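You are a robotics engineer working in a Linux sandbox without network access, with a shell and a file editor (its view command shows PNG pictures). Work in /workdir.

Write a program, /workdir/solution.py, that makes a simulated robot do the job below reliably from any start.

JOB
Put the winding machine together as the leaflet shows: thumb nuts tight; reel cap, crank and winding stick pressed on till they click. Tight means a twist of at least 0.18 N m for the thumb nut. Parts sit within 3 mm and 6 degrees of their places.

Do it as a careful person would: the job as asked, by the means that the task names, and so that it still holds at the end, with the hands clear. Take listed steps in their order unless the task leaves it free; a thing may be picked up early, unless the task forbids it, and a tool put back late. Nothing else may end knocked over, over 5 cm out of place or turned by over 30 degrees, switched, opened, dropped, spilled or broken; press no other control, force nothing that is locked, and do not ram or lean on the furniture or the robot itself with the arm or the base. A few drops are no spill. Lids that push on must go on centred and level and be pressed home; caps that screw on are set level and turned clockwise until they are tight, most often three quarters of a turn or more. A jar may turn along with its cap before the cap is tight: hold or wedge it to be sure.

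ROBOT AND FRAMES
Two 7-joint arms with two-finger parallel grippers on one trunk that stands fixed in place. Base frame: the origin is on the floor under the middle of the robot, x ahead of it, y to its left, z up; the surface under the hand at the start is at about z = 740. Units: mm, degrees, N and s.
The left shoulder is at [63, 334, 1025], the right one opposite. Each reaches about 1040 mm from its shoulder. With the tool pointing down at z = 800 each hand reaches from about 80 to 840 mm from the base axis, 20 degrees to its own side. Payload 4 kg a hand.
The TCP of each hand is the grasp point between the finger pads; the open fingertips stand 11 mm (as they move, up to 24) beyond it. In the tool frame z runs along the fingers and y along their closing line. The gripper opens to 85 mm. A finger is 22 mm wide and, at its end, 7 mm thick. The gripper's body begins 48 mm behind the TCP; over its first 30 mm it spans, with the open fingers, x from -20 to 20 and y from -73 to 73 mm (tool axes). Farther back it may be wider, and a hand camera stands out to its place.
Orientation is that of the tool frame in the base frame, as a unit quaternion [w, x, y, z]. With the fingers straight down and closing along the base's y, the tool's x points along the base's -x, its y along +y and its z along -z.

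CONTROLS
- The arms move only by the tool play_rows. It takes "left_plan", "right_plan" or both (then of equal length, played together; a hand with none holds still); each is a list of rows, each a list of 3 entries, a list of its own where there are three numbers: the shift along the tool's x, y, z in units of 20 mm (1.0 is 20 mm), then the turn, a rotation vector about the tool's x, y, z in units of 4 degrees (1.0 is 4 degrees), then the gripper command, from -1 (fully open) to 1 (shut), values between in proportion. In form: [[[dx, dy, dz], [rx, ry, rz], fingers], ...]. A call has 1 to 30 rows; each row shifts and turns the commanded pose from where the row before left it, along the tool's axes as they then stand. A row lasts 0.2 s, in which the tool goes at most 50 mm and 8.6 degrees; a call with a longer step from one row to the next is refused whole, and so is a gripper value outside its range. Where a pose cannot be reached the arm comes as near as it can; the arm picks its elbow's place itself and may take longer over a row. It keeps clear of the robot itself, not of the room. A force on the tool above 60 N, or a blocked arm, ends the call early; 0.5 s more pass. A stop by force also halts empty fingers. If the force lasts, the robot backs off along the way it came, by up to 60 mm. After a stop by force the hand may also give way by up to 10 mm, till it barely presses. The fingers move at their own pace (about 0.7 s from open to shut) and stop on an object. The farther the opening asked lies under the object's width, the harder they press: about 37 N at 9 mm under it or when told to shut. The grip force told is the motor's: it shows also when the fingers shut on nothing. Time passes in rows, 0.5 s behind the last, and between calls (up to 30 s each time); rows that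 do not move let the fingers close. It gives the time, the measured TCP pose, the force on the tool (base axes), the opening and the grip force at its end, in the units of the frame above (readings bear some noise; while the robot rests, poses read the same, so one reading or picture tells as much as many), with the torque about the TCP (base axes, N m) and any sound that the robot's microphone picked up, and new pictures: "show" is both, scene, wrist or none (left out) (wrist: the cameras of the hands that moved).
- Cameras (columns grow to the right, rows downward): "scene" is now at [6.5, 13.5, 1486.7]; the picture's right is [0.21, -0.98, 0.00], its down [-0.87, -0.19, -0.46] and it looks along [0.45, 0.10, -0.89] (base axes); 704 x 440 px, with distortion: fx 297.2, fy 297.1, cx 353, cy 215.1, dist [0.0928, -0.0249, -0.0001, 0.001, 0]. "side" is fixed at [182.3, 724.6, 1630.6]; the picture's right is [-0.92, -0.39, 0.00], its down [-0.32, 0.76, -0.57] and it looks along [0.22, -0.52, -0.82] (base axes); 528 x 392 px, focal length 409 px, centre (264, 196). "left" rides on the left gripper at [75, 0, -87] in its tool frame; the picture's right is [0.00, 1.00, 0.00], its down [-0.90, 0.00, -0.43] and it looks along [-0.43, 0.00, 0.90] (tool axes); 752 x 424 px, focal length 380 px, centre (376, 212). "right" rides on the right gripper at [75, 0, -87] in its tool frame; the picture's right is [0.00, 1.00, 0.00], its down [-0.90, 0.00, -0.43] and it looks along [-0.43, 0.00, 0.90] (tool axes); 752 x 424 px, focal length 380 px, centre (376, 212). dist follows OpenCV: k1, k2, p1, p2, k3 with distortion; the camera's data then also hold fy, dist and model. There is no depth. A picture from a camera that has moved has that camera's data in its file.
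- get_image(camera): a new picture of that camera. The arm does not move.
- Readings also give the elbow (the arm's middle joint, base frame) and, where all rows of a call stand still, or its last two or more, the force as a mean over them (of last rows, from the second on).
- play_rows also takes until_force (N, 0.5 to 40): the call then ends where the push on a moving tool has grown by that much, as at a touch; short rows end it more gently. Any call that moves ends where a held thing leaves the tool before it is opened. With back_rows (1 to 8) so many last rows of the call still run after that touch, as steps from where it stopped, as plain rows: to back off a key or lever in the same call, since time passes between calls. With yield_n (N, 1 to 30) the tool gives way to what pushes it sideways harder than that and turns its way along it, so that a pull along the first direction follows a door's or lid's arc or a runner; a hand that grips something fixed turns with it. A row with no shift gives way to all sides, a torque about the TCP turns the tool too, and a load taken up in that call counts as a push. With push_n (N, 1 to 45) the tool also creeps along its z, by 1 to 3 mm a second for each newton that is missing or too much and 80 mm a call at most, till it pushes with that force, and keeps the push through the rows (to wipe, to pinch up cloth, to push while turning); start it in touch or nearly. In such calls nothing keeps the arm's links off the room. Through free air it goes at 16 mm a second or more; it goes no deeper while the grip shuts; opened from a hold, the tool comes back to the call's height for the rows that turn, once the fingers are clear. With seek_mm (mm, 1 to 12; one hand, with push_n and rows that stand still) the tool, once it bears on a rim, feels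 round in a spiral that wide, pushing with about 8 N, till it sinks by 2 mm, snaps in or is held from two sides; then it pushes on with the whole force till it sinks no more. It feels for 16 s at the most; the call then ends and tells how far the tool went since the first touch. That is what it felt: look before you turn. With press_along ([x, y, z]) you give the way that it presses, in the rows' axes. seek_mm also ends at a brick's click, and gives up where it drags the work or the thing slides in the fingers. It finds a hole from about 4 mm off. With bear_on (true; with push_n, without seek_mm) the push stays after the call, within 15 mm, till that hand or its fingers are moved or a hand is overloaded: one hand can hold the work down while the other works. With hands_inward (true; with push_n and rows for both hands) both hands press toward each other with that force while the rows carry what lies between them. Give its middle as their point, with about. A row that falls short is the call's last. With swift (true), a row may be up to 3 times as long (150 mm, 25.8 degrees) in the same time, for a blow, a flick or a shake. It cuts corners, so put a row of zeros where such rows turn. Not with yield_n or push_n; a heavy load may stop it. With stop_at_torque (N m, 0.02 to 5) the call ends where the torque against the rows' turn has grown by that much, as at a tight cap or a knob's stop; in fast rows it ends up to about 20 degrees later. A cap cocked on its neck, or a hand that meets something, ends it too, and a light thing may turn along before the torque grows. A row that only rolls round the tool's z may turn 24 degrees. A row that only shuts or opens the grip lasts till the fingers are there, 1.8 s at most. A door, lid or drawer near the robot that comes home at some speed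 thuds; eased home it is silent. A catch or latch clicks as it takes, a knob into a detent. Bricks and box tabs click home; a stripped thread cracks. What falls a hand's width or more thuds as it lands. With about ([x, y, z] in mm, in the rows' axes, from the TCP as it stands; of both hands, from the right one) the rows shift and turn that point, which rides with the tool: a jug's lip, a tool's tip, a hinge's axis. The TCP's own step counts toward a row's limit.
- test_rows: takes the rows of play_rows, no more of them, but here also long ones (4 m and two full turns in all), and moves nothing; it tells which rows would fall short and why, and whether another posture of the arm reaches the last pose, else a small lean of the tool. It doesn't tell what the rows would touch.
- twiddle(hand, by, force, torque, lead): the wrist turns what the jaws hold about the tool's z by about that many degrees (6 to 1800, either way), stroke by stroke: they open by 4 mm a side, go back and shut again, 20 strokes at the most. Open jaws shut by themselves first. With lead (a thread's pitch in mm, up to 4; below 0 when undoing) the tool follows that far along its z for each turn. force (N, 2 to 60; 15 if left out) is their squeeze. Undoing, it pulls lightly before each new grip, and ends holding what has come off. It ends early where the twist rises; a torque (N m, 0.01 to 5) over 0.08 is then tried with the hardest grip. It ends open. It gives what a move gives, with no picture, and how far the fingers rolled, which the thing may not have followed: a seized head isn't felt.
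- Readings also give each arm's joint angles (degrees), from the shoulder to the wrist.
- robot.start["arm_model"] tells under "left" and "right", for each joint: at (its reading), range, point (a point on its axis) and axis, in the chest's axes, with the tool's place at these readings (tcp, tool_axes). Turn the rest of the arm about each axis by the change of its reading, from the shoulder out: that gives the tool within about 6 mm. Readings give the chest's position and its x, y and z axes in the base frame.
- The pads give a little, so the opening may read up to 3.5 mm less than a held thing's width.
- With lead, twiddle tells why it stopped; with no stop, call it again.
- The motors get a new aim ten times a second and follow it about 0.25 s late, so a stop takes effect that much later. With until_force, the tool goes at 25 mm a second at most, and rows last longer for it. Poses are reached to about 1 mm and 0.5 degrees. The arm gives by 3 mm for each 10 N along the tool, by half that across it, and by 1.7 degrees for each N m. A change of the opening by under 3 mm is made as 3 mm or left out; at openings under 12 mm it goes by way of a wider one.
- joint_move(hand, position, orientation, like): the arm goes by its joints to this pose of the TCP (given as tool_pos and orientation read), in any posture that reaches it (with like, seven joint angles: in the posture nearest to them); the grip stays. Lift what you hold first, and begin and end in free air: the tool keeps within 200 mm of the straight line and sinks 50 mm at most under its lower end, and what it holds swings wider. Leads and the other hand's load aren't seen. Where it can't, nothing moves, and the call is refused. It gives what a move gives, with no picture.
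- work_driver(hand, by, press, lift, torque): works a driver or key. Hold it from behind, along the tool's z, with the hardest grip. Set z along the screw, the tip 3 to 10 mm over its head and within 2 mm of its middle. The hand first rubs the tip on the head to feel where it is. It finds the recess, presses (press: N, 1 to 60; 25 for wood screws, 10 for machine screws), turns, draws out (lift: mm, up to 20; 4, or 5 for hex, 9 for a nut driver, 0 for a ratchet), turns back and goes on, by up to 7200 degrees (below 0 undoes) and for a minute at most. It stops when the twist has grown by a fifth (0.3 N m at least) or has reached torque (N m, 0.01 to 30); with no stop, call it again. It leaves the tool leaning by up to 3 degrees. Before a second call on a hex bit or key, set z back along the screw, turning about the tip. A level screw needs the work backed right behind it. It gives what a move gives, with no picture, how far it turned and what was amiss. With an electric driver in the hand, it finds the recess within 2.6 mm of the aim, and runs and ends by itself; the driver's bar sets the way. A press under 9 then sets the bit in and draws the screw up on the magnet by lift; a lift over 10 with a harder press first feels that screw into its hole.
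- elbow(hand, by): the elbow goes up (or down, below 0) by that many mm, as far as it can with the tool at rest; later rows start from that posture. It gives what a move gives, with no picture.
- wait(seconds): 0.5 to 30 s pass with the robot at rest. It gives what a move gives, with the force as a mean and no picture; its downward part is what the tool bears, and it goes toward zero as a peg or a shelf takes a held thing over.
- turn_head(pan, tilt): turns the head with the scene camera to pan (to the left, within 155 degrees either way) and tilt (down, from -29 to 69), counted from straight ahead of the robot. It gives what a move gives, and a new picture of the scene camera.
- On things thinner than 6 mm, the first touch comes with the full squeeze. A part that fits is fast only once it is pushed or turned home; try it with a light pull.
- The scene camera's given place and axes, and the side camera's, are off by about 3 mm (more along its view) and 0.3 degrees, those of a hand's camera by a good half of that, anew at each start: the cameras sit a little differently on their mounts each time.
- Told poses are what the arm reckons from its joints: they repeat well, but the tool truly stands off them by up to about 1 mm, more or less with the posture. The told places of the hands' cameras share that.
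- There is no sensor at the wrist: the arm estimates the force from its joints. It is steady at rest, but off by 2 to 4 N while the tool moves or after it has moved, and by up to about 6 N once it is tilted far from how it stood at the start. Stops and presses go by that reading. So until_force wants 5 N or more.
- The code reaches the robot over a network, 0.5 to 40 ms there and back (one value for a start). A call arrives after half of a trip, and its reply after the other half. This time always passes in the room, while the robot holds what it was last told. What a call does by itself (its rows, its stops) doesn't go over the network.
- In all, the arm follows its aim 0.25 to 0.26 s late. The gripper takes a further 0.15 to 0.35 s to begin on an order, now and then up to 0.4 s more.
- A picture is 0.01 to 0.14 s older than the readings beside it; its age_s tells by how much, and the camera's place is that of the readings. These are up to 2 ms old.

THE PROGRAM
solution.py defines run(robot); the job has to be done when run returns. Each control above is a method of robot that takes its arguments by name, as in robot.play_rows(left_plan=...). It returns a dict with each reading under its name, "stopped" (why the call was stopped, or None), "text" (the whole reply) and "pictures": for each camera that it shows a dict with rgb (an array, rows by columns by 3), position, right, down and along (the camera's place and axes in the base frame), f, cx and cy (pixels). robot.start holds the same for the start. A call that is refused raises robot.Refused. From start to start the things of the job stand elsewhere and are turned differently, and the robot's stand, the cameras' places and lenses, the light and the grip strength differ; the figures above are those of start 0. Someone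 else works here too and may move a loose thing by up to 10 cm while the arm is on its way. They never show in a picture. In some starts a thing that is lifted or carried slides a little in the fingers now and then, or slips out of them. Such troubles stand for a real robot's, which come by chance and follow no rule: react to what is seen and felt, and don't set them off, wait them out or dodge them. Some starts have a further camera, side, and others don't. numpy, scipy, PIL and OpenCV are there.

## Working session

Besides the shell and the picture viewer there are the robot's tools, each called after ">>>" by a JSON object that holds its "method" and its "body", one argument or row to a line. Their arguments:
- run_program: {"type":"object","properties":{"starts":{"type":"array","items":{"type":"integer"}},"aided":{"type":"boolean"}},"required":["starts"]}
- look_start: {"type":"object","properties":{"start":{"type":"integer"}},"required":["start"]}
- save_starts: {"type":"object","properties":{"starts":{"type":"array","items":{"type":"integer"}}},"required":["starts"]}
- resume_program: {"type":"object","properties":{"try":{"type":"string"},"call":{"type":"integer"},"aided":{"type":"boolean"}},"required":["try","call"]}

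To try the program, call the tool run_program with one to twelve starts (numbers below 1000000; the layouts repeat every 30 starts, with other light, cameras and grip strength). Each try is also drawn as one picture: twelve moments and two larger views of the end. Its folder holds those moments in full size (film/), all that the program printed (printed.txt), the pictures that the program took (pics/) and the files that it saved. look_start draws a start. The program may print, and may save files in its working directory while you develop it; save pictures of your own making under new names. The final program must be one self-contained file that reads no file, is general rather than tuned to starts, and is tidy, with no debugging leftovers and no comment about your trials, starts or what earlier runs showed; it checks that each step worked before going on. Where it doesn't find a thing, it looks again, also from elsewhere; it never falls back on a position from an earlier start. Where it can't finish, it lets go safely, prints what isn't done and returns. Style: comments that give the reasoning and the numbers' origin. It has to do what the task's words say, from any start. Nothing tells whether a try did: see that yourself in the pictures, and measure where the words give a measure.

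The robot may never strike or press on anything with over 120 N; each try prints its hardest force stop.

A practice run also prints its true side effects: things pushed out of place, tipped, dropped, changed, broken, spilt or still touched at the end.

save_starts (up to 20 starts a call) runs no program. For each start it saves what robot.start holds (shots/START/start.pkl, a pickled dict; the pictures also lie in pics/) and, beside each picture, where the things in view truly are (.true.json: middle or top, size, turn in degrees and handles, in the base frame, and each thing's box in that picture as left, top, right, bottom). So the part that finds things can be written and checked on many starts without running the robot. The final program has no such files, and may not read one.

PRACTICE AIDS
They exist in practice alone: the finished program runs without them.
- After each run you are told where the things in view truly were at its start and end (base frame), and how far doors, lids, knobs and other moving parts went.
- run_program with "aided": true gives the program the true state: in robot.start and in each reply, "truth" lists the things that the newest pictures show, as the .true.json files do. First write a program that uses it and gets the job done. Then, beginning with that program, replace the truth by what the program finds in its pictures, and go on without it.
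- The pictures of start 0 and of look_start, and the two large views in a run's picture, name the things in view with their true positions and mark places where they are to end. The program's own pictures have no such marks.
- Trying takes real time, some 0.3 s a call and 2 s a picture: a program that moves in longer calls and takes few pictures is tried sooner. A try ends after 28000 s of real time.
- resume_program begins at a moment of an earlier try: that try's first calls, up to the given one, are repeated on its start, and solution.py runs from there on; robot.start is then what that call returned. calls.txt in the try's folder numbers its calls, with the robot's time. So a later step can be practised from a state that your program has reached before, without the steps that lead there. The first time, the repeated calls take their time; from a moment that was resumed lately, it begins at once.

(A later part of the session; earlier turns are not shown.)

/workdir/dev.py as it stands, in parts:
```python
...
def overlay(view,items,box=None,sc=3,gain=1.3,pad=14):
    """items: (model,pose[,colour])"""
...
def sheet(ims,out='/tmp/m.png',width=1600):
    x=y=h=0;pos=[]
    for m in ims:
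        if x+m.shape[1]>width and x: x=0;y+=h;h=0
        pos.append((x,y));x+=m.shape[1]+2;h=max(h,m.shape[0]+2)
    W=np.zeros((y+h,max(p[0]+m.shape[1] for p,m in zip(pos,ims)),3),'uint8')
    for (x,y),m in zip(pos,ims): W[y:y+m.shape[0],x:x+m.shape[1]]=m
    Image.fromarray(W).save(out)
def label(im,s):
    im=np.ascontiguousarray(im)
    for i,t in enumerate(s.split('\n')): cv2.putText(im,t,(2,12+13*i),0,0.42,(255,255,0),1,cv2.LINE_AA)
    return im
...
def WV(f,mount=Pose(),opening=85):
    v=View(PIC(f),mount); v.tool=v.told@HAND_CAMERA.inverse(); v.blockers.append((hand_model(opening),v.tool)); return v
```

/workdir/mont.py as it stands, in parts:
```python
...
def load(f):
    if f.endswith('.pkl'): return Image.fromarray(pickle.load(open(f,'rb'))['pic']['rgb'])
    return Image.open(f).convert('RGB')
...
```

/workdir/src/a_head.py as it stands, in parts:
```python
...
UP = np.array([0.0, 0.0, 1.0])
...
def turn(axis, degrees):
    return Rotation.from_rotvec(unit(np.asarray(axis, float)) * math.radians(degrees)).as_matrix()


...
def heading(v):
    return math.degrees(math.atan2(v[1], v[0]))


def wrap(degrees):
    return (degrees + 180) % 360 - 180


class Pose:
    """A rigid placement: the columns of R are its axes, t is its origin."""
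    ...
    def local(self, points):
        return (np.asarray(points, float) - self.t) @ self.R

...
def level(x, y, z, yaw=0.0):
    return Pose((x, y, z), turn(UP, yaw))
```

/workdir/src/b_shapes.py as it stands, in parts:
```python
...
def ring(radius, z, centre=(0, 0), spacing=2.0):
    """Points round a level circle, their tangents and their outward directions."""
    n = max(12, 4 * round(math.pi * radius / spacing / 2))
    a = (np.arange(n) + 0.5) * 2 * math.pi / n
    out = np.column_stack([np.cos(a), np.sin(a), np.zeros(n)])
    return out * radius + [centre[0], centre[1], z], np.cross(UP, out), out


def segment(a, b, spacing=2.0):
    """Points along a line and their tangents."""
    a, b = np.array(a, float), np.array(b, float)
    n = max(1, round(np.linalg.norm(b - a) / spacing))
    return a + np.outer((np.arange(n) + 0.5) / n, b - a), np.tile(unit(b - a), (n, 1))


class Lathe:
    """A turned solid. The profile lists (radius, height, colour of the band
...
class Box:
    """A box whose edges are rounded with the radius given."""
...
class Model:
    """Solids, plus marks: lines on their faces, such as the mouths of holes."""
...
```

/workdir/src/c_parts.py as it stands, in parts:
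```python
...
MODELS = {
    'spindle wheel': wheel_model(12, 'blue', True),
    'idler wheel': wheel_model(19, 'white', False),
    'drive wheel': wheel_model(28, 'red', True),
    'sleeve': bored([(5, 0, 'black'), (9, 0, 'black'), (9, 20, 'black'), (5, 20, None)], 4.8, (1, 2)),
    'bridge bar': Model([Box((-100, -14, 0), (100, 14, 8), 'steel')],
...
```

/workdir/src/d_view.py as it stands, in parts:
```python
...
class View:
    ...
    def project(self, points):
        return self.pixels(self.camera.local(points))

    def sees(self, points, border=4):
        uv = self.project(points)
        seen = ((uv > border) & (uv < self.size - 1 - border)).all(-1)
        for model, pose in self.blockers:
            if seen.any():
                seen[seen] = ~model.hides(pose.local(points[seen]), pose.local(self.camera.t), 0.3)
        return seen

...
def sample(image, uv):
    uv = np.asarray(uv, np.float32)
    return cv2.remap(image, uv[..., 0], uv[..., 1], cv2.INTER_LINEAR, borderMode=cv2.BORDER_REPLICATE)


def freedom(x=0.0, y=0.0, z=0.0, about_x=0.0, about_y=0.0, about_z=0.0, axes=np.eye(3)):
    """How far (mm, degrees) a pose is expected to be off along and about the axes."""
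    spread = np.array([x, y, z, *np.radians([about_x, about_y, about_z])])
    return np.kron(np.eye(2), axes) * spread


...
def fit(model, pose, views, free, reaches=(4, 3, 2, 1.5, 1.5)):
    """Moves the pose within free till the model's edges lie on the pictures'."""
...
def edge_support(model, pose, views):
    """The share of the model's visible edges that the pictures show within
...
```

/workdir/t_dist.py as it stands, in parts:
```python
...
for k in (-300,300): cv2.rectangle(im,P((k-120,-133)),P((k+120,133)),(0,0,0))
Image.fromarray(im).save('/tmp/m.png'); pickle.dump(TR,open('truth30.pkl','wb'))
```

View /tmp/m.png

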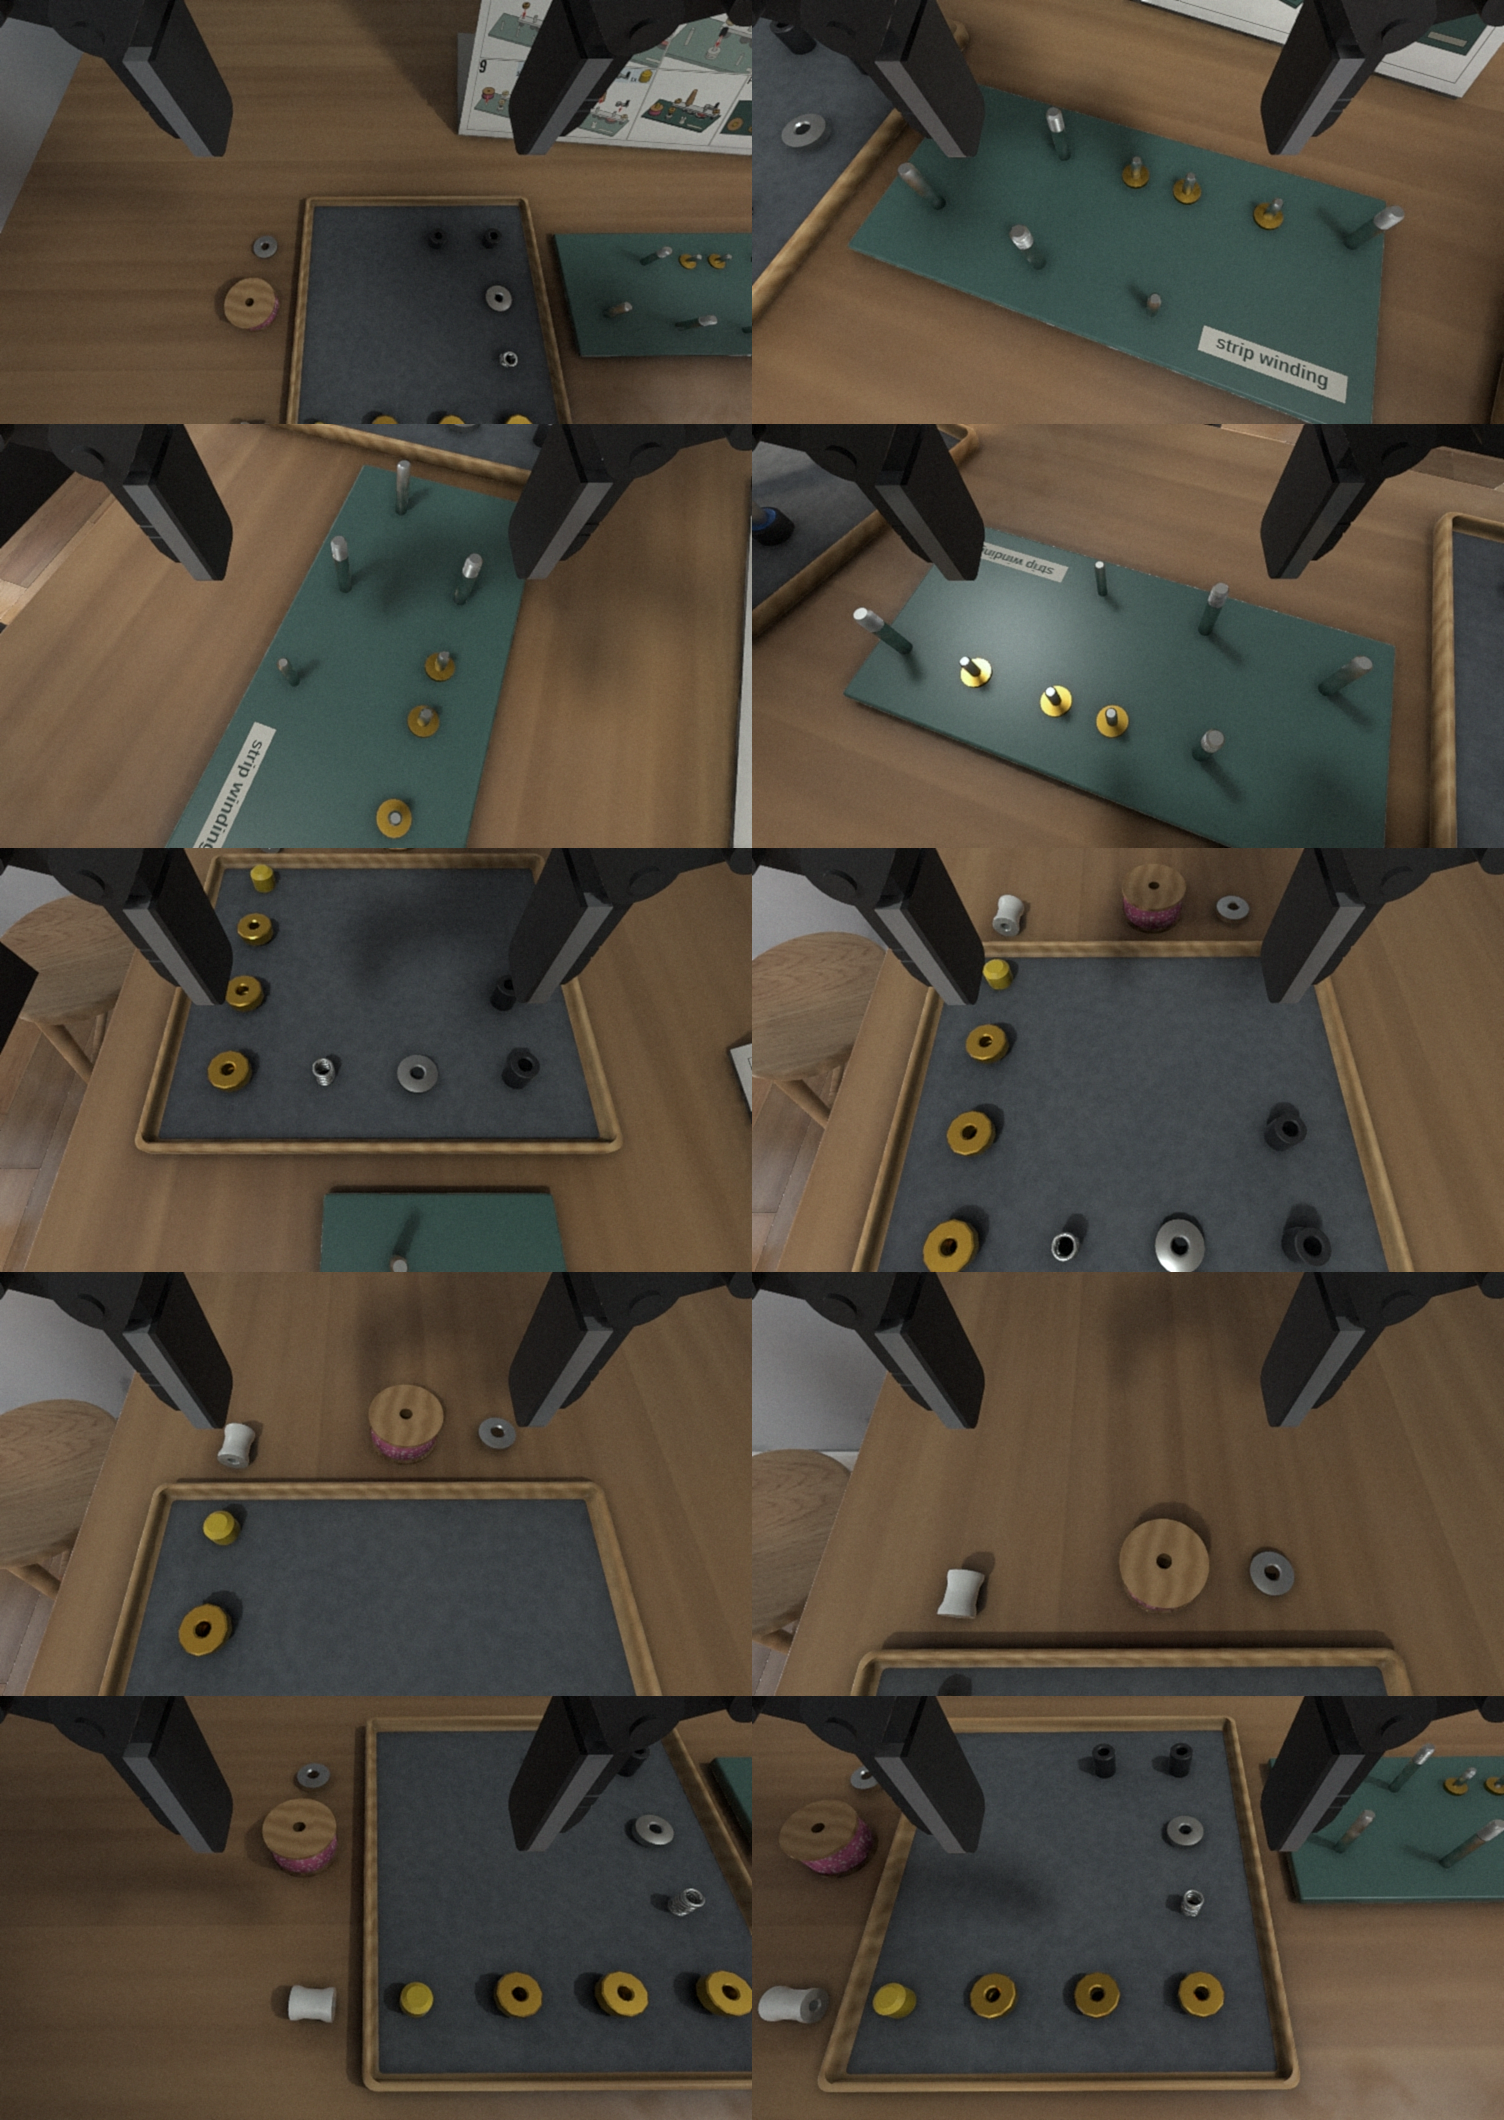

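```bash
cd /workdir; cat >> dev.py <<'E'
def survey_of(run,hand):
    c=pickle.load(open(f'{run}/cal.pkl','rb'))[hand]
    fs=sorted(glob.glob(f'{run}/pics/*_{hand}.png'))[1:]
    m=Pose(*c['mount'])
    return [WV(f,m) for f in fs],Pose(*c['plate']),Pose(*c['tray'])
def tune(build,params,cases,free,steps=(1,.5,.25),rounds=2):
    """coordinate ascent on edge support; cases: [pose,views]"""
    def score(p,refit=True):
        m=build(**p); s=0
        for c in cases:
            q=fit(m,c[0],c[1],free,(2,1.5)); s+=edge_support(m,q,c[1])[0]
        return s/len(cases)
    for st in steps:
        for _ in range(rounds):
            m=build(**params)
            for c in cases: c[0]=fit(m,c[0],c[1],free)
            best=score(params)
            for k in params:
                for d in (st,-st):
                    moved=False
                    while True:
                        p=dict(params); p[k]+=d; s=score(p)
                        if s>best+1e-4: best=s;params=p;moved=True
                        else: break
                    if moved: break
            print(st,round(best,3),params,flush=True)
    return params
E
cat > t_tray.py <<'E'
from dev import *
def tray(w,d,t,h,r):
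    x,y=w/2,d/2
    S=[Box((-x,-y,-5),(-x+t,y,h),'wood',r),Box((x-t,-y,-5),(x,y,h),'wood',r),Box((-x,-y,-5),(x,-y+t,h),'wood',r),Box((-x,y-t,-5),(x,y,h),'wood',r)]
    c=[(-x+t,-y+t,0.3),(x-t,-y+t,0.3),(x-t,y-t,0.3),(-x+t,y-t,0.3)]
    return Model(S,[segment(c[i-1],c[i],6) for i in range(4)],6.0)
ims=[];cases=[]
for run in ['runs/007_start8','runs/007_start5']:
  for hand in ('left','right'):
    V,plate,tr=survey_of(run,hand); V=V[3:]
    m=tray(256,282,6,12,2)
    p=fit(m,Pose([*tr.t[:2],745],tr.R),V,freedom(10,10,0,0,0,2),(14,10,7,5,3,2))
    print(p.t,edge_support(m,p,V)); cases.append([p,V])
P=tune(tray,dict(w=256,d=282,t=6,h=12,r=2),cases[:2],freedom(5,5,0,0,0,1),(2,1,.5),1)
m=tray(**P)
for p,V in cases[:2]:
    for v in (V[0],V[5]): ims.append(overlay(v,[(m,p)],(0,0,752,424),1))
sheet(ims)
E
time python3 t_tray.py
```

```text
[493.18676385 402.99329475 745.        ] (np.float64(0.4407887222420721), np.float64(1664.0))
[ 493.40294751 -218.16822752  745.        ] (np.float64(0.4489456079884866), np.float64(1716.0))
[591.30641316 359.15079095 745.        ] (np.float64(0.37683306345225526), np.float64(1515.0))
[ 592.25129013 -237.69326185  745.        ] (np.float64(0.46786759944540784), np.float64(1673.0))
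2 0.51 {'w': 256, 'd': 284, 't': 6, 'h': 12, 'r': 6}
1 0.531 {'w': 256, 'd': 285, 't': 6, 'h': 12, 'r': 7}
0.5 0.57 {'w': 256.5, 'd': 285.5, 't': 6, 'h': 10.5, 'r': 7}/workdir/src/a_head.py:14: RuntimeWarning: invalid value encountered in divide
  return v / np.linalg.norm(v, axis=-1, keepdims=True)

real	0m43.565s
user	0m42.261s
sys	0m0.234s
```

View /tmp/m.png

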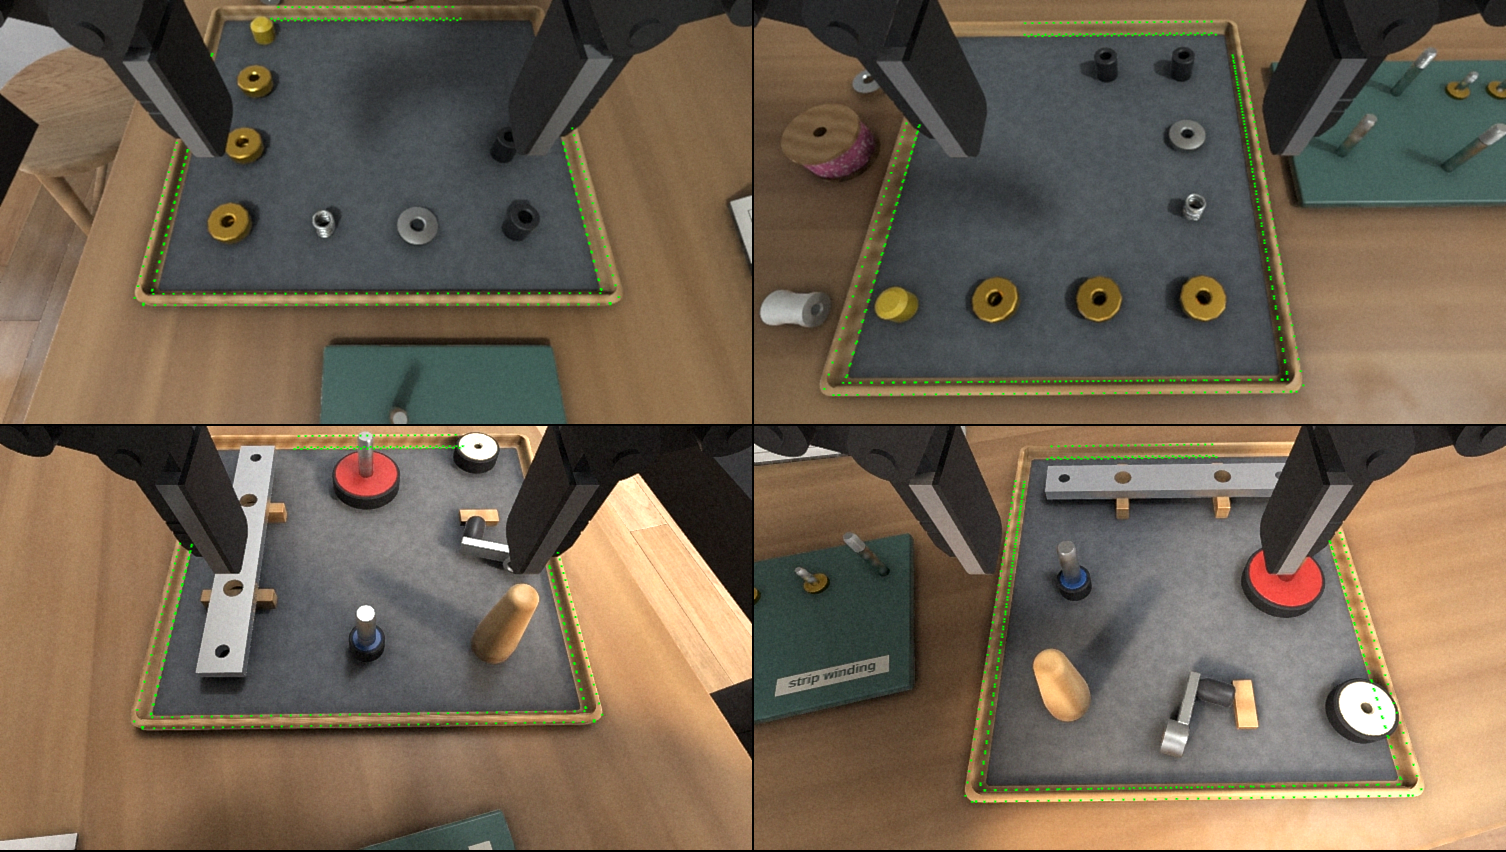

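```bash
cd /workdir; cat > t_tray.py <<'E'
from dev import *
def tray(w,d,t,h,r=2.5):
    x,y=w/2,d/2
    S=[Box((-x,-y,-5),(-x+t,y,h),'wood',r),Box((x-t,-y,-5),(x,y,h),'wood',r),Box((-x,-y,-5),(x,-y+t,h),'wood',r),Box((-x,y-t,-5),(x,y,h),'wood',r)]
    c=[(-x+t,-y+t,0.3),(x-t,-y+t,0.3),(x-t,y-t,0.3),(-x+t,y-t,0.3)]
    return Model(S,[segment(c[i-1],c[i],5) for i in range(4)],5.0)
ims=[];cases=[]
for run in ['runs/007_start8','runs/007_start5']:
  for hand in ('left','right'):
    V,plate,tr=survey_of(run,hand); V=V[3:]
    m=tray(256,286,6,12)
    p=fit(m,Pose([*tr.t[:2],745],tr.R),V,freedom(10,10,0,0,0,2),(14,10,7,5,3,2))
    cases.append([p,V])
for w,d,t,h in [(256,286,6,h) for h in (9,11,13,15,17)]+[(256,286,8,13),(254,284,6,13),(255,285,5,13),(258,288,8,13),(254,284,6,15)]:
    m=tray(w,d,t,h); print(w,d,t,h,[round(edge_support(m,fit(m,p,V,freedom(5,5,0,0,0,1),(3,2,1.5)),V)[0],2) for p,V in cases])
m=tray(256,286,6,13)
for p,V in cases[:2]:
    for v in (V[0],V[5],V[2],V[4]):
        for c in [(-128,-143),(128,-143),(128,143),(-128,143)]:
            q=p([[*c,0]])
            if v.sees(q,20)[0]:
                u=v.project(q)[0]; ims.append(overlay(v,[(m,p)],(*(u-32),*(u+32)),5))
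sheet(ims[:15],width=1650)
E
time python3 t_tray.py
```

```text
256 286 6 9 [np.float64(0.47), np.float64(0.53), np.float64(0.5), np.float64(0.58)]
256 286 6 11 [np.float64(0.47), np.float64(0.55), np.float64(0.46), np.float64(0.59)]
256 286 6 13 [np.float64(0.48), np.float64(0.47), np.float64(0.45), np.float64(0.52)]
256 286 6 15 [np.float64(0.42), np.float64(0.45), np.float64(0.41), np.float64(0.5)]
256 286 6 17 [np.float64(0.42), np.float64(0.45), np.float64(0.42), np.float64(0.5)]
256 286 8 13 [np.float64(0.43), np.float64(0.39), np.float64(0.4), np.float64(0.42)]
254 284 6 13 [np.float64(0.44), np.float64(0.5), np.float64(0.45), np.float64(0.52)]
255 285 5 13 [np.float64(0.45), np.float64(0.49), np.float64(0.43), np.float64(0.55)]
258 288 8 13 [np.float64(0.5), np.float64(0.5), np.float64(0.5), np.float64(0.52)]
254 284 6 15 [np.float64(0.41), np.float64(0.46), np.float64(0.41), np.float64(0.49)]/workdir/src/a_head.py:14: RuntimeWarning: invalid value encountered in divide
  return v / np.linalg.norm(v, axis=-1, keepdims=True)

real	0m36.334s
user	0m34.034s
sys	0m0.199s
```

View /tmp/m.png

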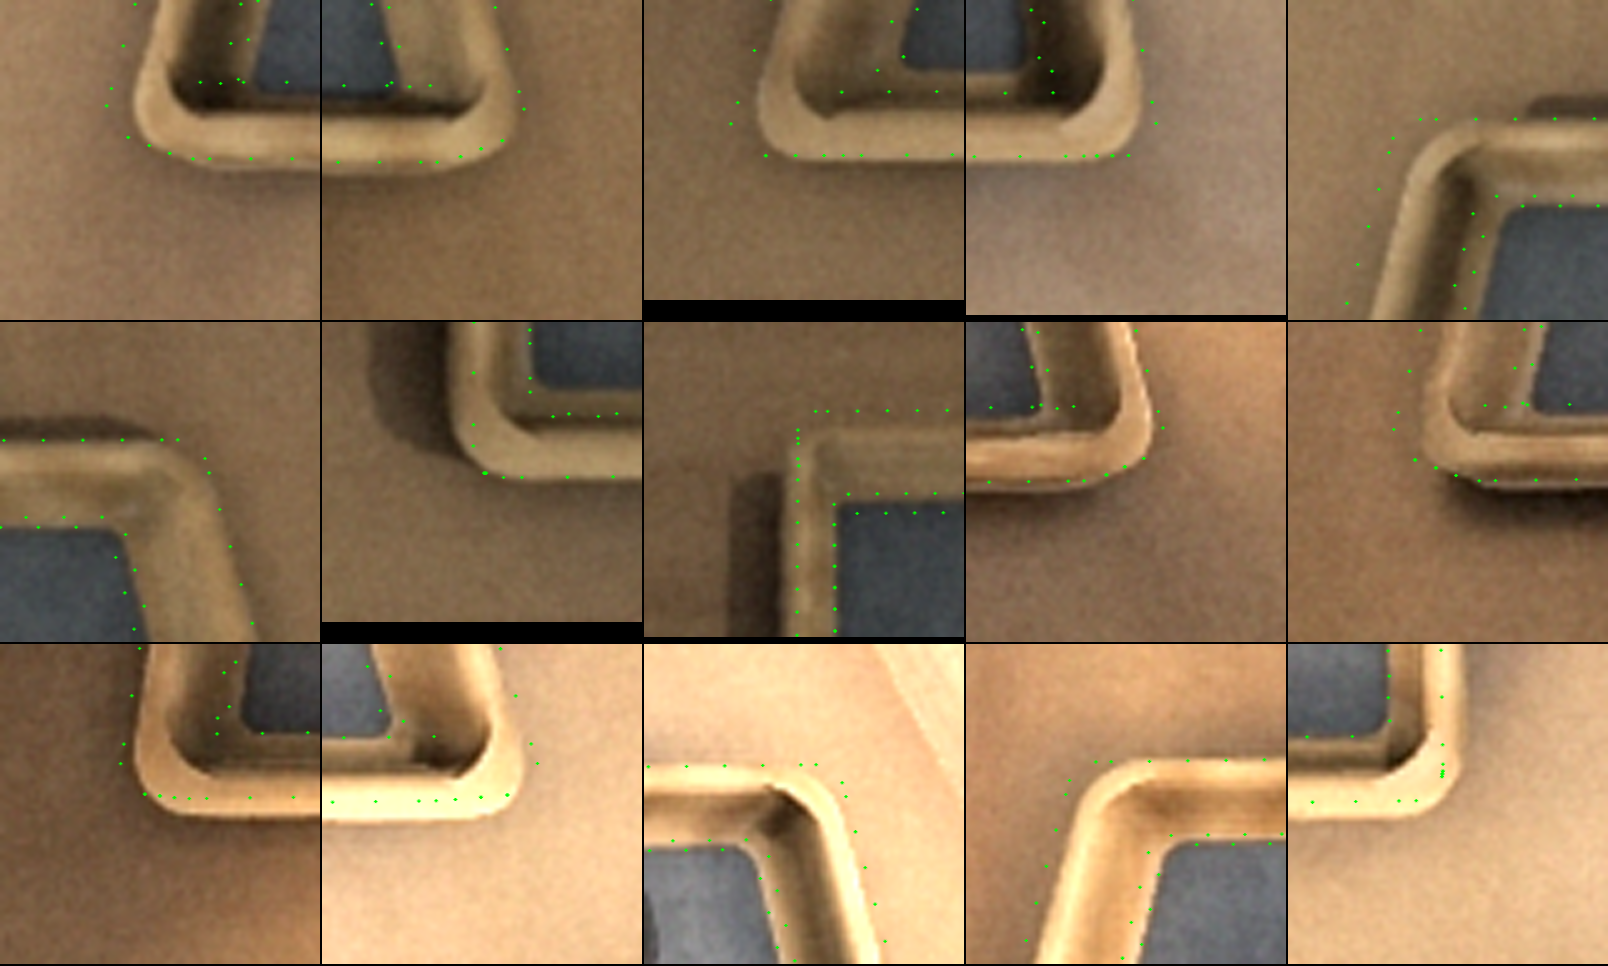

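```bash
cd /workdir; cat > t_tray.py <<'E'
from dev import *
def felt(w,d):
    x,y=w/2,d/2
    c=[(-x,-y,0.3),(x,-y,0.3),(x,y,0.3),(-x,y,0.3)]
    return Model([Box((-x,-y,-5),(x,y,0))],[segment(c[i-1],c[i],5) for i in range(4)],500.0,0)
cases=[]
for run in ['runs/007_start8','runs/007_start5']:
  for hand in ('left','right'):
    V,plate,tr=survey_of(run,hand); V=V[3:]
    m=felt(240,270)
    p=fit(m,Pose([*tr.t[:2],745],tr.R),V,freedom(10,10,0,0,0,2),(14,10,7,5,3,2))
    cases.append([p,V])
for w,d in [(240,270),(238,268),(239,269),(240,268),(238,270),(241,271)]:
    m=felt(w,d); print(w,d,[round(float(edge_support(m,fit(m,p,V,freedom(5,5,0,0,0,1),(3,2,1.5)),V)[0]),2) for p,V in cases])
ims=[]
for p,V in cases[:4]:
  for z in (6,9,12,15):
    rows=[]
    for side in (1,-1):
      for v in V:
        X,Y=np.meshgrid(np.arange(112,136,0.0625)*side,np.linspace(-60,60,40))
        G=p(np.stack([X,Y,X*0+z],-1)); ok=v.sees(G[:,::40].reshape(-1,3)).reshape(40,-1).all(1)
        if ok.sum()>5:
            pr=np.median(sample(v.rgb,v.project(G[ok])),0); r=np.tile(np.clip(pr*1.3,0,255)[None],(22,1,1)).astype('uint8')
            r[-3:,::32]=(0,255,0); rows.append(label(r,f'z{z} cam {(p.local(v.camera.t)[0]*side-125):.0f}'))
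    ims.append(np.vstack(rows))
sheet(ims,width=1600)
E
time python3 t_tray.py
```

```text
240 270 [0.55, 0.44, 0.53, 0.57]
238 268 [0.43, 0.44, 0.44, 0.46]
239 269 [0.5, 0.45, 0.49, 0.49]
240 268 [0.47, 0.44, 0.51, 0.51]
238 270 [0.51, 0.43, 0.47, 0.55]
241 271 [0.6, 0.48, 0.55, 0.64]
real	0m8.560s
user	0m7.757s
sys	0m0.212s
```

View /tmp/m.png

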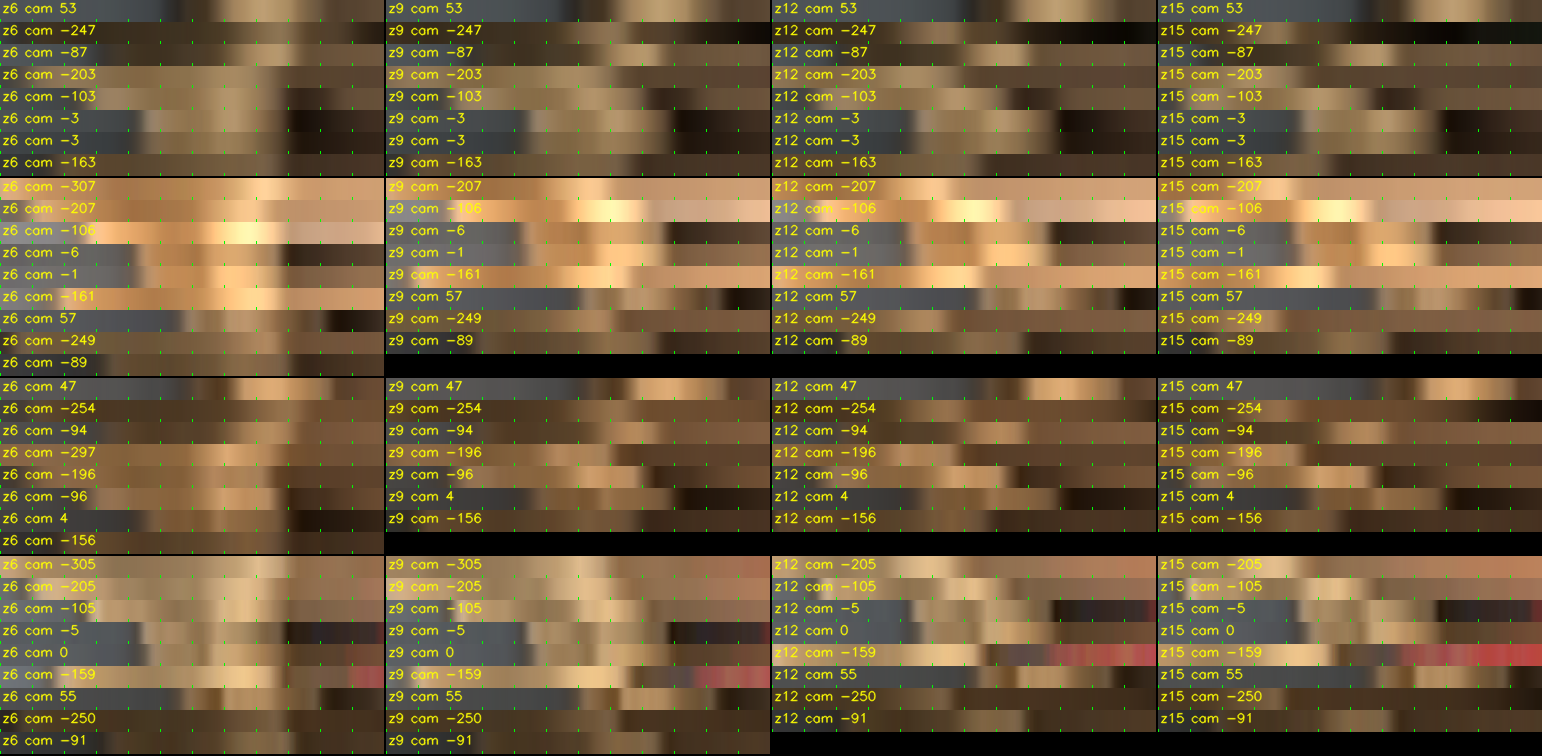

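```bash
cd /workdir; cat >> src/c_parts.py <<'E'


def outline(half_x, half_y, z, spacing):
    corners = [(-half_x, -half_y, z), (half_x, -half_y, z), (half_x, half_y, z), (-half_x, half_y, z)]
    return [segment(corners[i - 1], corners[i], spacing) for i in range(4)]


# A tray's frame lies in the middle of its floor. It is found by its felt.
FELT = Model([Box((-121, -136, -2), (121, 136, 0))], outline(121, 136, 0.2, 6.0), 300.0, crease_weight=0)
TRAY = Model([Box((-130, -145, -5), (130, 145, 0))]
             + [Box((x, -145, 0), (x + 5, 145, 7)) for x in (-130, 125)]
             + [Box((-130, y, 0), (130, y + 5, 7)) for y in (-145, 140)], spacing=50.0)
E
cat > t_blk.py <<'E'
from dev import *
ims=[]
for run in ['runs/007_start8','runs/007_start5','runs/007_start1']:
    V,plate,tr=survey_of(run,'right'); V=V[3:]
    p=fit(FELT,Pose([*tr.t[:2],745],tr.R),V,freedom(10,10,0,0,0,2),(14,10,7,5,3,2))
    print(p.t,heading(p.R[:,0]),edge_support(FELT,p,V))
    s=int(run.split('start')[1]); T=pickle.load(open('truth30.pkl','rb'))[s]
    for t in T:
        if t['centre'][1]<0: print('  ',t['name'],p.local(t['centre']).round(1))
    if s==1: continue
    for z,v in ((12,V[1]),(12,V[4]),(8,V[1]),(8,V[5])):
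        ys=np.arange(135,55,-.25) if z==12 else np.arange(-45,-125,-.25)
        X,Y=np.meshgrid(np.arange(-100,100,.25),ys)
        r=np.clip(sample(v.rgb,v.project(p(np.stack([X,Y,X*0+z],-1))))*1.2,0,255).astype('uint8')
        r[(Y%10==0)&(X%10==0)]=(0,255,0);r[((Y%50==0)|(X%50==0))&((X+Y)%2==0)]=(0,255,0)
        ims.append(r)
sheet(ims,width=1700)
E
python3 t_blk.py
```

```text
[ 486.21702804 -217.33194748  745.        ] -103.2881754924455 (np.float64(0.5885581909365679), np.float64(621.0))
   drive wheel [75.5  9.4 23. ]
   idler wheel [106.5 -87.1   7. ]
   spindle wheel [-74.4   8.9  23. ]
   bridge bar [ 1.  98.7 16. ]
   hand crank [  6.6 -90.1   9. ]
[ 591.11376188 -238.40986165  745.        ] -89.96598622698642 (np.float64(0.649008444077293), np.float64(605.0))
   drive wheel [160.6  -6.2  18. ]
   idler wheel [-3.4  0.9  7. ]
   spindle wheel [-73.4   0.9  23. ]
   bridge bar [ 1.6 90.9 16. ]
   hand crank [ 49.5 -96.1   9. ]
[ 642.37204521 -378.56960354  745.        ] -91.18830820833597 (np.float64(0.644005604434291), np.float64(603.0))
   drive wheel [75.4  2.2 23. ]
   idler wheel [ -17.3 -107.8    7. ]
   spindle wheel [-74.6   3.1  23. ]
   bridge bar [ 0.5 92.7 16. ]
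   hand crank [ 93.5 -98.5   9. ]
```

View /tmp/m.png

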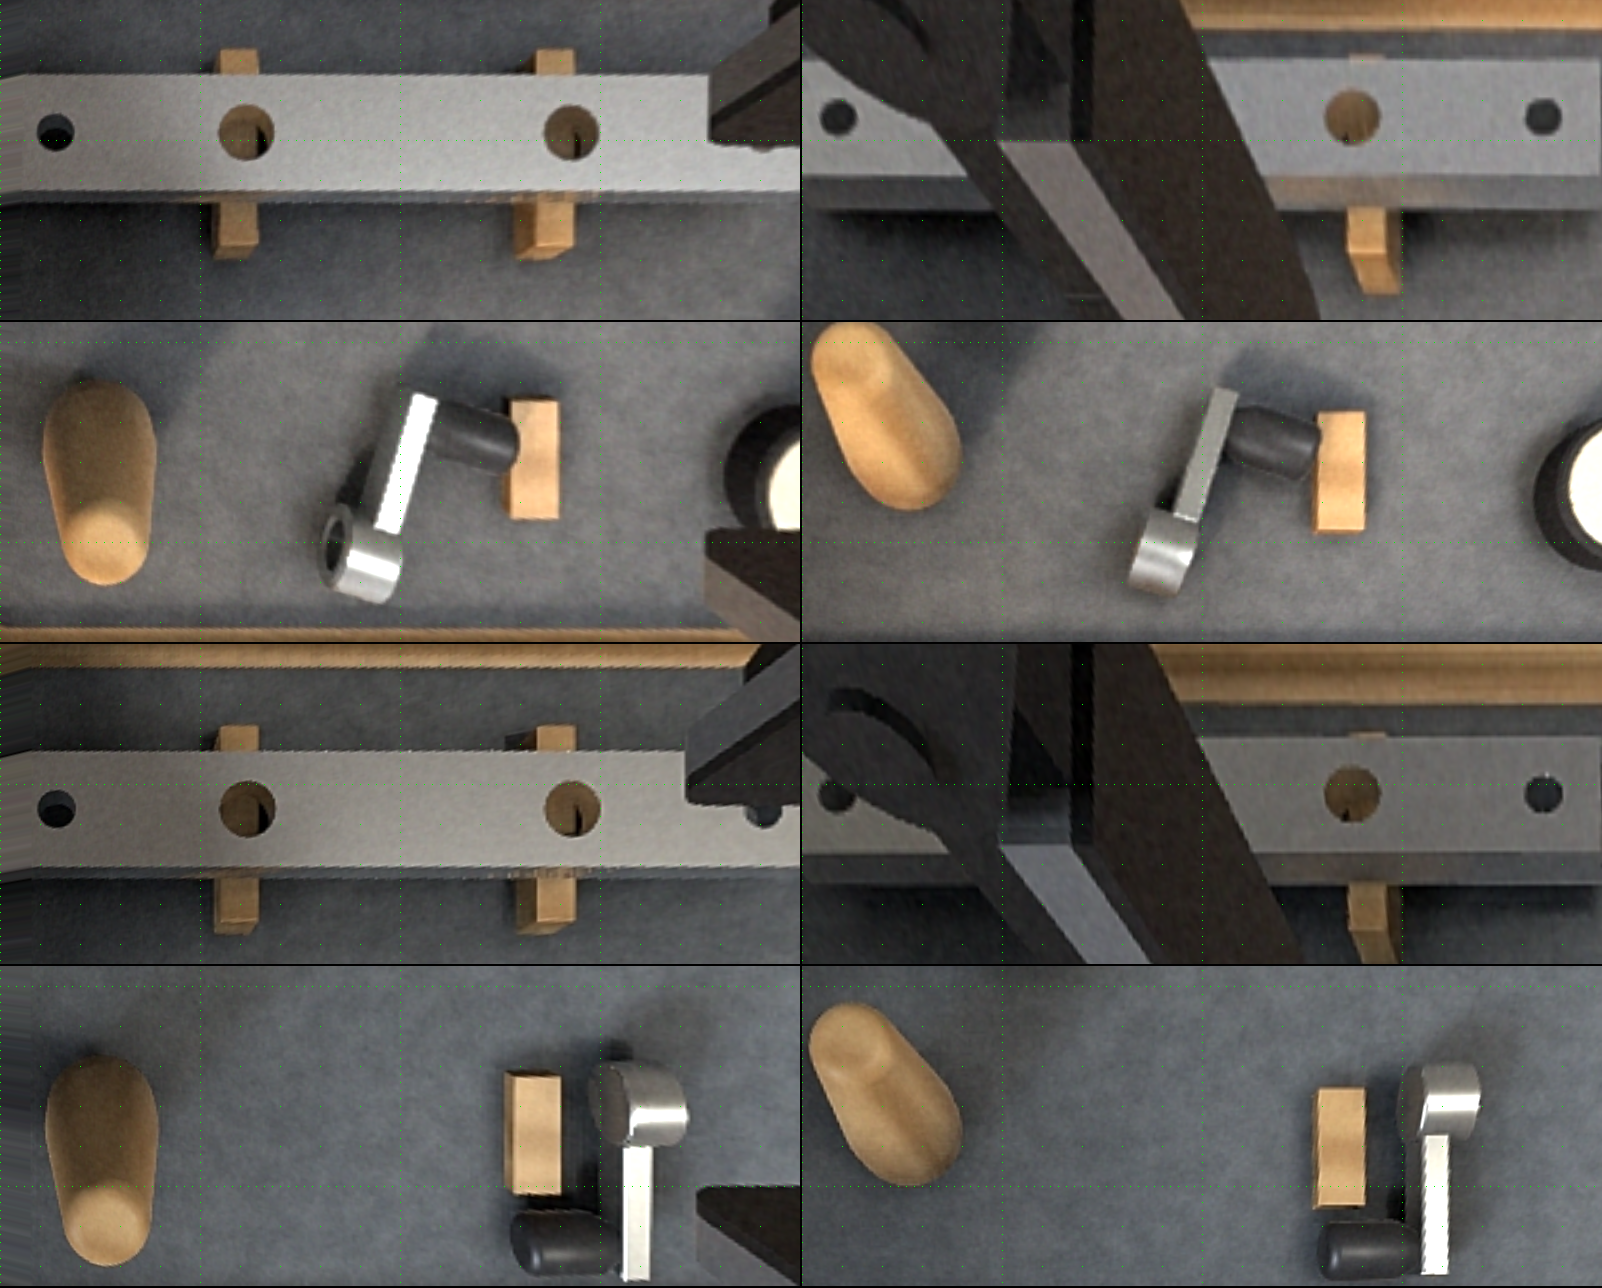

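```bash
cd /workdir; cat > t_sc.py <<'E'
from dev import *
def stick(r0,r1,z1,r2,z2,r3,h):
    return Model([Lathe([(6,0,'wood'),(r0,0,'wood'),(r1,z1,'wood'),(r2,z2,'wood'),(r3,h,'wood'),(0,h,None)],rims=(1,2,3,4))],[ring(6,0)],crease_weight=0.1)
def crank(rh,hh,aw,a0,a1,al,kx,rk,k0,k1,kr,kh):
    return Model([Lathe([(6,0,'steel'),(rh,0,'steel'),(rh,hh,'steel'),(0,hh,None)],rims=(1,2)),Box((8,-aw,a0),(al,aw,a1),'steel'),
        Lathe([(rk-2,a1,'black'),(rk,k0,'black'),(rk,k1,'black'),(kr,kh,'black'),(0,kh,None)],(kx,0),rims=(1,2,3))],[ring(6.2,0)],1.5)
def block(w,d,h): return Model([Box((-w/2,-d/2,0),(w/2,d/2,h),'wood')])
cs=[];cc=[];cb=[]
from itertools import product
for run,y in [('runs/007_start8',9),('runs/007_start5',1),('runs/007_start1',2.5)]:
    V,plate,tr=survey_of(run,'right'); V=V[3:]
    p=fit(FELT,Pose([*tr.t[:2],745],tr.R),V,freedom(10,10,0,0,0,2),(14,10,7,5,3,2))
    cs.append([p@level(-75,y-80,0),V]); cb.append([p@level(34,y-89,0),V])
    s=int(run.split('start')[1]); T=pickle.load(open('truth30.pkl','rb'))[s]
    t=[t for t in T if t['name']=='hand crank'][0]; print(t)
    m=MODELS['crank']; best=None
    for yaw,side in product(range(0,360,10),(90,-90)):
        R=turn(UP,yaw)@turn((1,0,0),side)@turn(UP,4*np.sign(-side)); q=Pose(np.array(t['centre'])-R@[17,0,18],R)
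        if abs(wrap(2*(yaw-t['yaw'])))>30: continue
        q=fit(m,q,V,freedom(3,3,1,3,3,8),(6,4,3,2)); sc=edge_support(m,q,V)[0]
        if best is None or sc>best[0]: best=(sc,q)
    print(best[0],best[1].t,best[1].R.round(2)); cc.append([best[1],V])
pickle.dump([[(c[0].t,c[0].R) for c in C] for C in (cs,cc,cb)],open('/tmp/p.pkl','wb'))
for c in cs: c[0]=fit(MODELS['stick'],c[0],c[1],freedom(8,8),(12,8,5,3))
ps=tune(stick,dict(r0=12,r1=14,z1=6,r2=8,z2=56,r3=5,h=60),cs,freedom(2,2),(1,.5),1)
pb=tune(block,dict(w=12,d=30,h=8),cb,freedom(4,4),(1,.5),1)
pc=tune(crank,dict(rh=10,hh=14,aw=6,a0=7,a1=13.5,al=44,kx=37,rk=7.5,k0=17,k1=32,kr=5,kh=36),cc,freedom(2,2,.3,3,3,3),(.5,),2)
ims=[]
for m,C in ((stick(**ps),cs),(crank(**pc),cc),(block(**pb),cb)):
    for p,V in C:
        n=0
        for v in V[::-1]:
            if v.sees(p(m.skin)).all() and n<(2 if C is not cb else 1): ims.append(overlay(v,[(m,p)],sc=3,pad=8)); n+=1
sheet(ims,width=1600)
E
time python3 t_sc.py
```

```text
{'name': 'hand crank', 'centre': [397.0, -203.0, 754.0], 'size': [54.0, 20.0, 36.0], 'yaw': -31.0, 'tilt': 90, 'foot_top_z': [742.0, 766.0]}
0.5535590435113684 [ 390.67173612 -177.14185256  751.15616589] [[ 0.87  0.07 -0.49]
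 [-0.49  0.03 -0.87]
 [-0.04  1.    0.06]]
{'name': 'hand crank', 'centre': [495.0, -288.0, 754.0], 'size': [54.0, 20.0, 36.0], 'yaw': -179.0, 'tilt': 90, 'foot_top_z': [742.0, 766.0]}
0.5910317018840325 [ 513.50629003 -304.30706568  755.08547855] [[-0.99 -0.13 -0.06]
 [-0.06 -0.    1.  ]
 [-0.13  0.99 -0.  ]]
{'name': 'hand crank', 'centre': [542.0, -470.0, 754.0], 'size': [54.0, 20.0, 36.0], 'yaw': 121.0, 'tilt': 90, 'foot_top_z': [742.0, 766.0]}
0.50866945901284 [ 533.71597806 -494.11866036  754.04560522] [[-0.52 -0.09  0.85]
 [ 0.85  0.06  0.53]
 [-0.09  0.99  0.04]]
1 0.673 {'r0': 14, 'r1': 15, 'z1': 7, 'r2': 9, 'z2': 59, 'r3': 4, 'h': 62}
0.5 0.76 {'r0': 14, 'r1': 14.5, 'z1': 7.5, 'r2': 9, 'z2': 59, 'r3': 4, 'h': 62}
1 0.614 {'w': 10, 'd': 28, 'h': 6}
0.5 0.74 {'w': 11.5, 'd': 28.5, 'h': 4.5}
0.5 0.677 {'rh': 9.0, 'hh': 14, 'aw': 6, 'a0': 7, 'a1': 13.0, 'al': 43.0, 'kx': 36.5, 'rk': 7.0, 'k0': 17, 'k1': 34.5, 'kr': 5.5, 'kh': 36}
0.5 0.685 {'rh': 9.0, 'hh': 14, 'aw': 6, 'a0': 6.5, 'a1': 13.0, 'al': 43.0, 'kx': 36.5, 'rk': 7.0, 'k0': 16.5, 'k1': 34.0, 'kr': 5.5, 'kh': 36}
real	1m6.398s
user	1m4.412s
sys	0m0.221s
```

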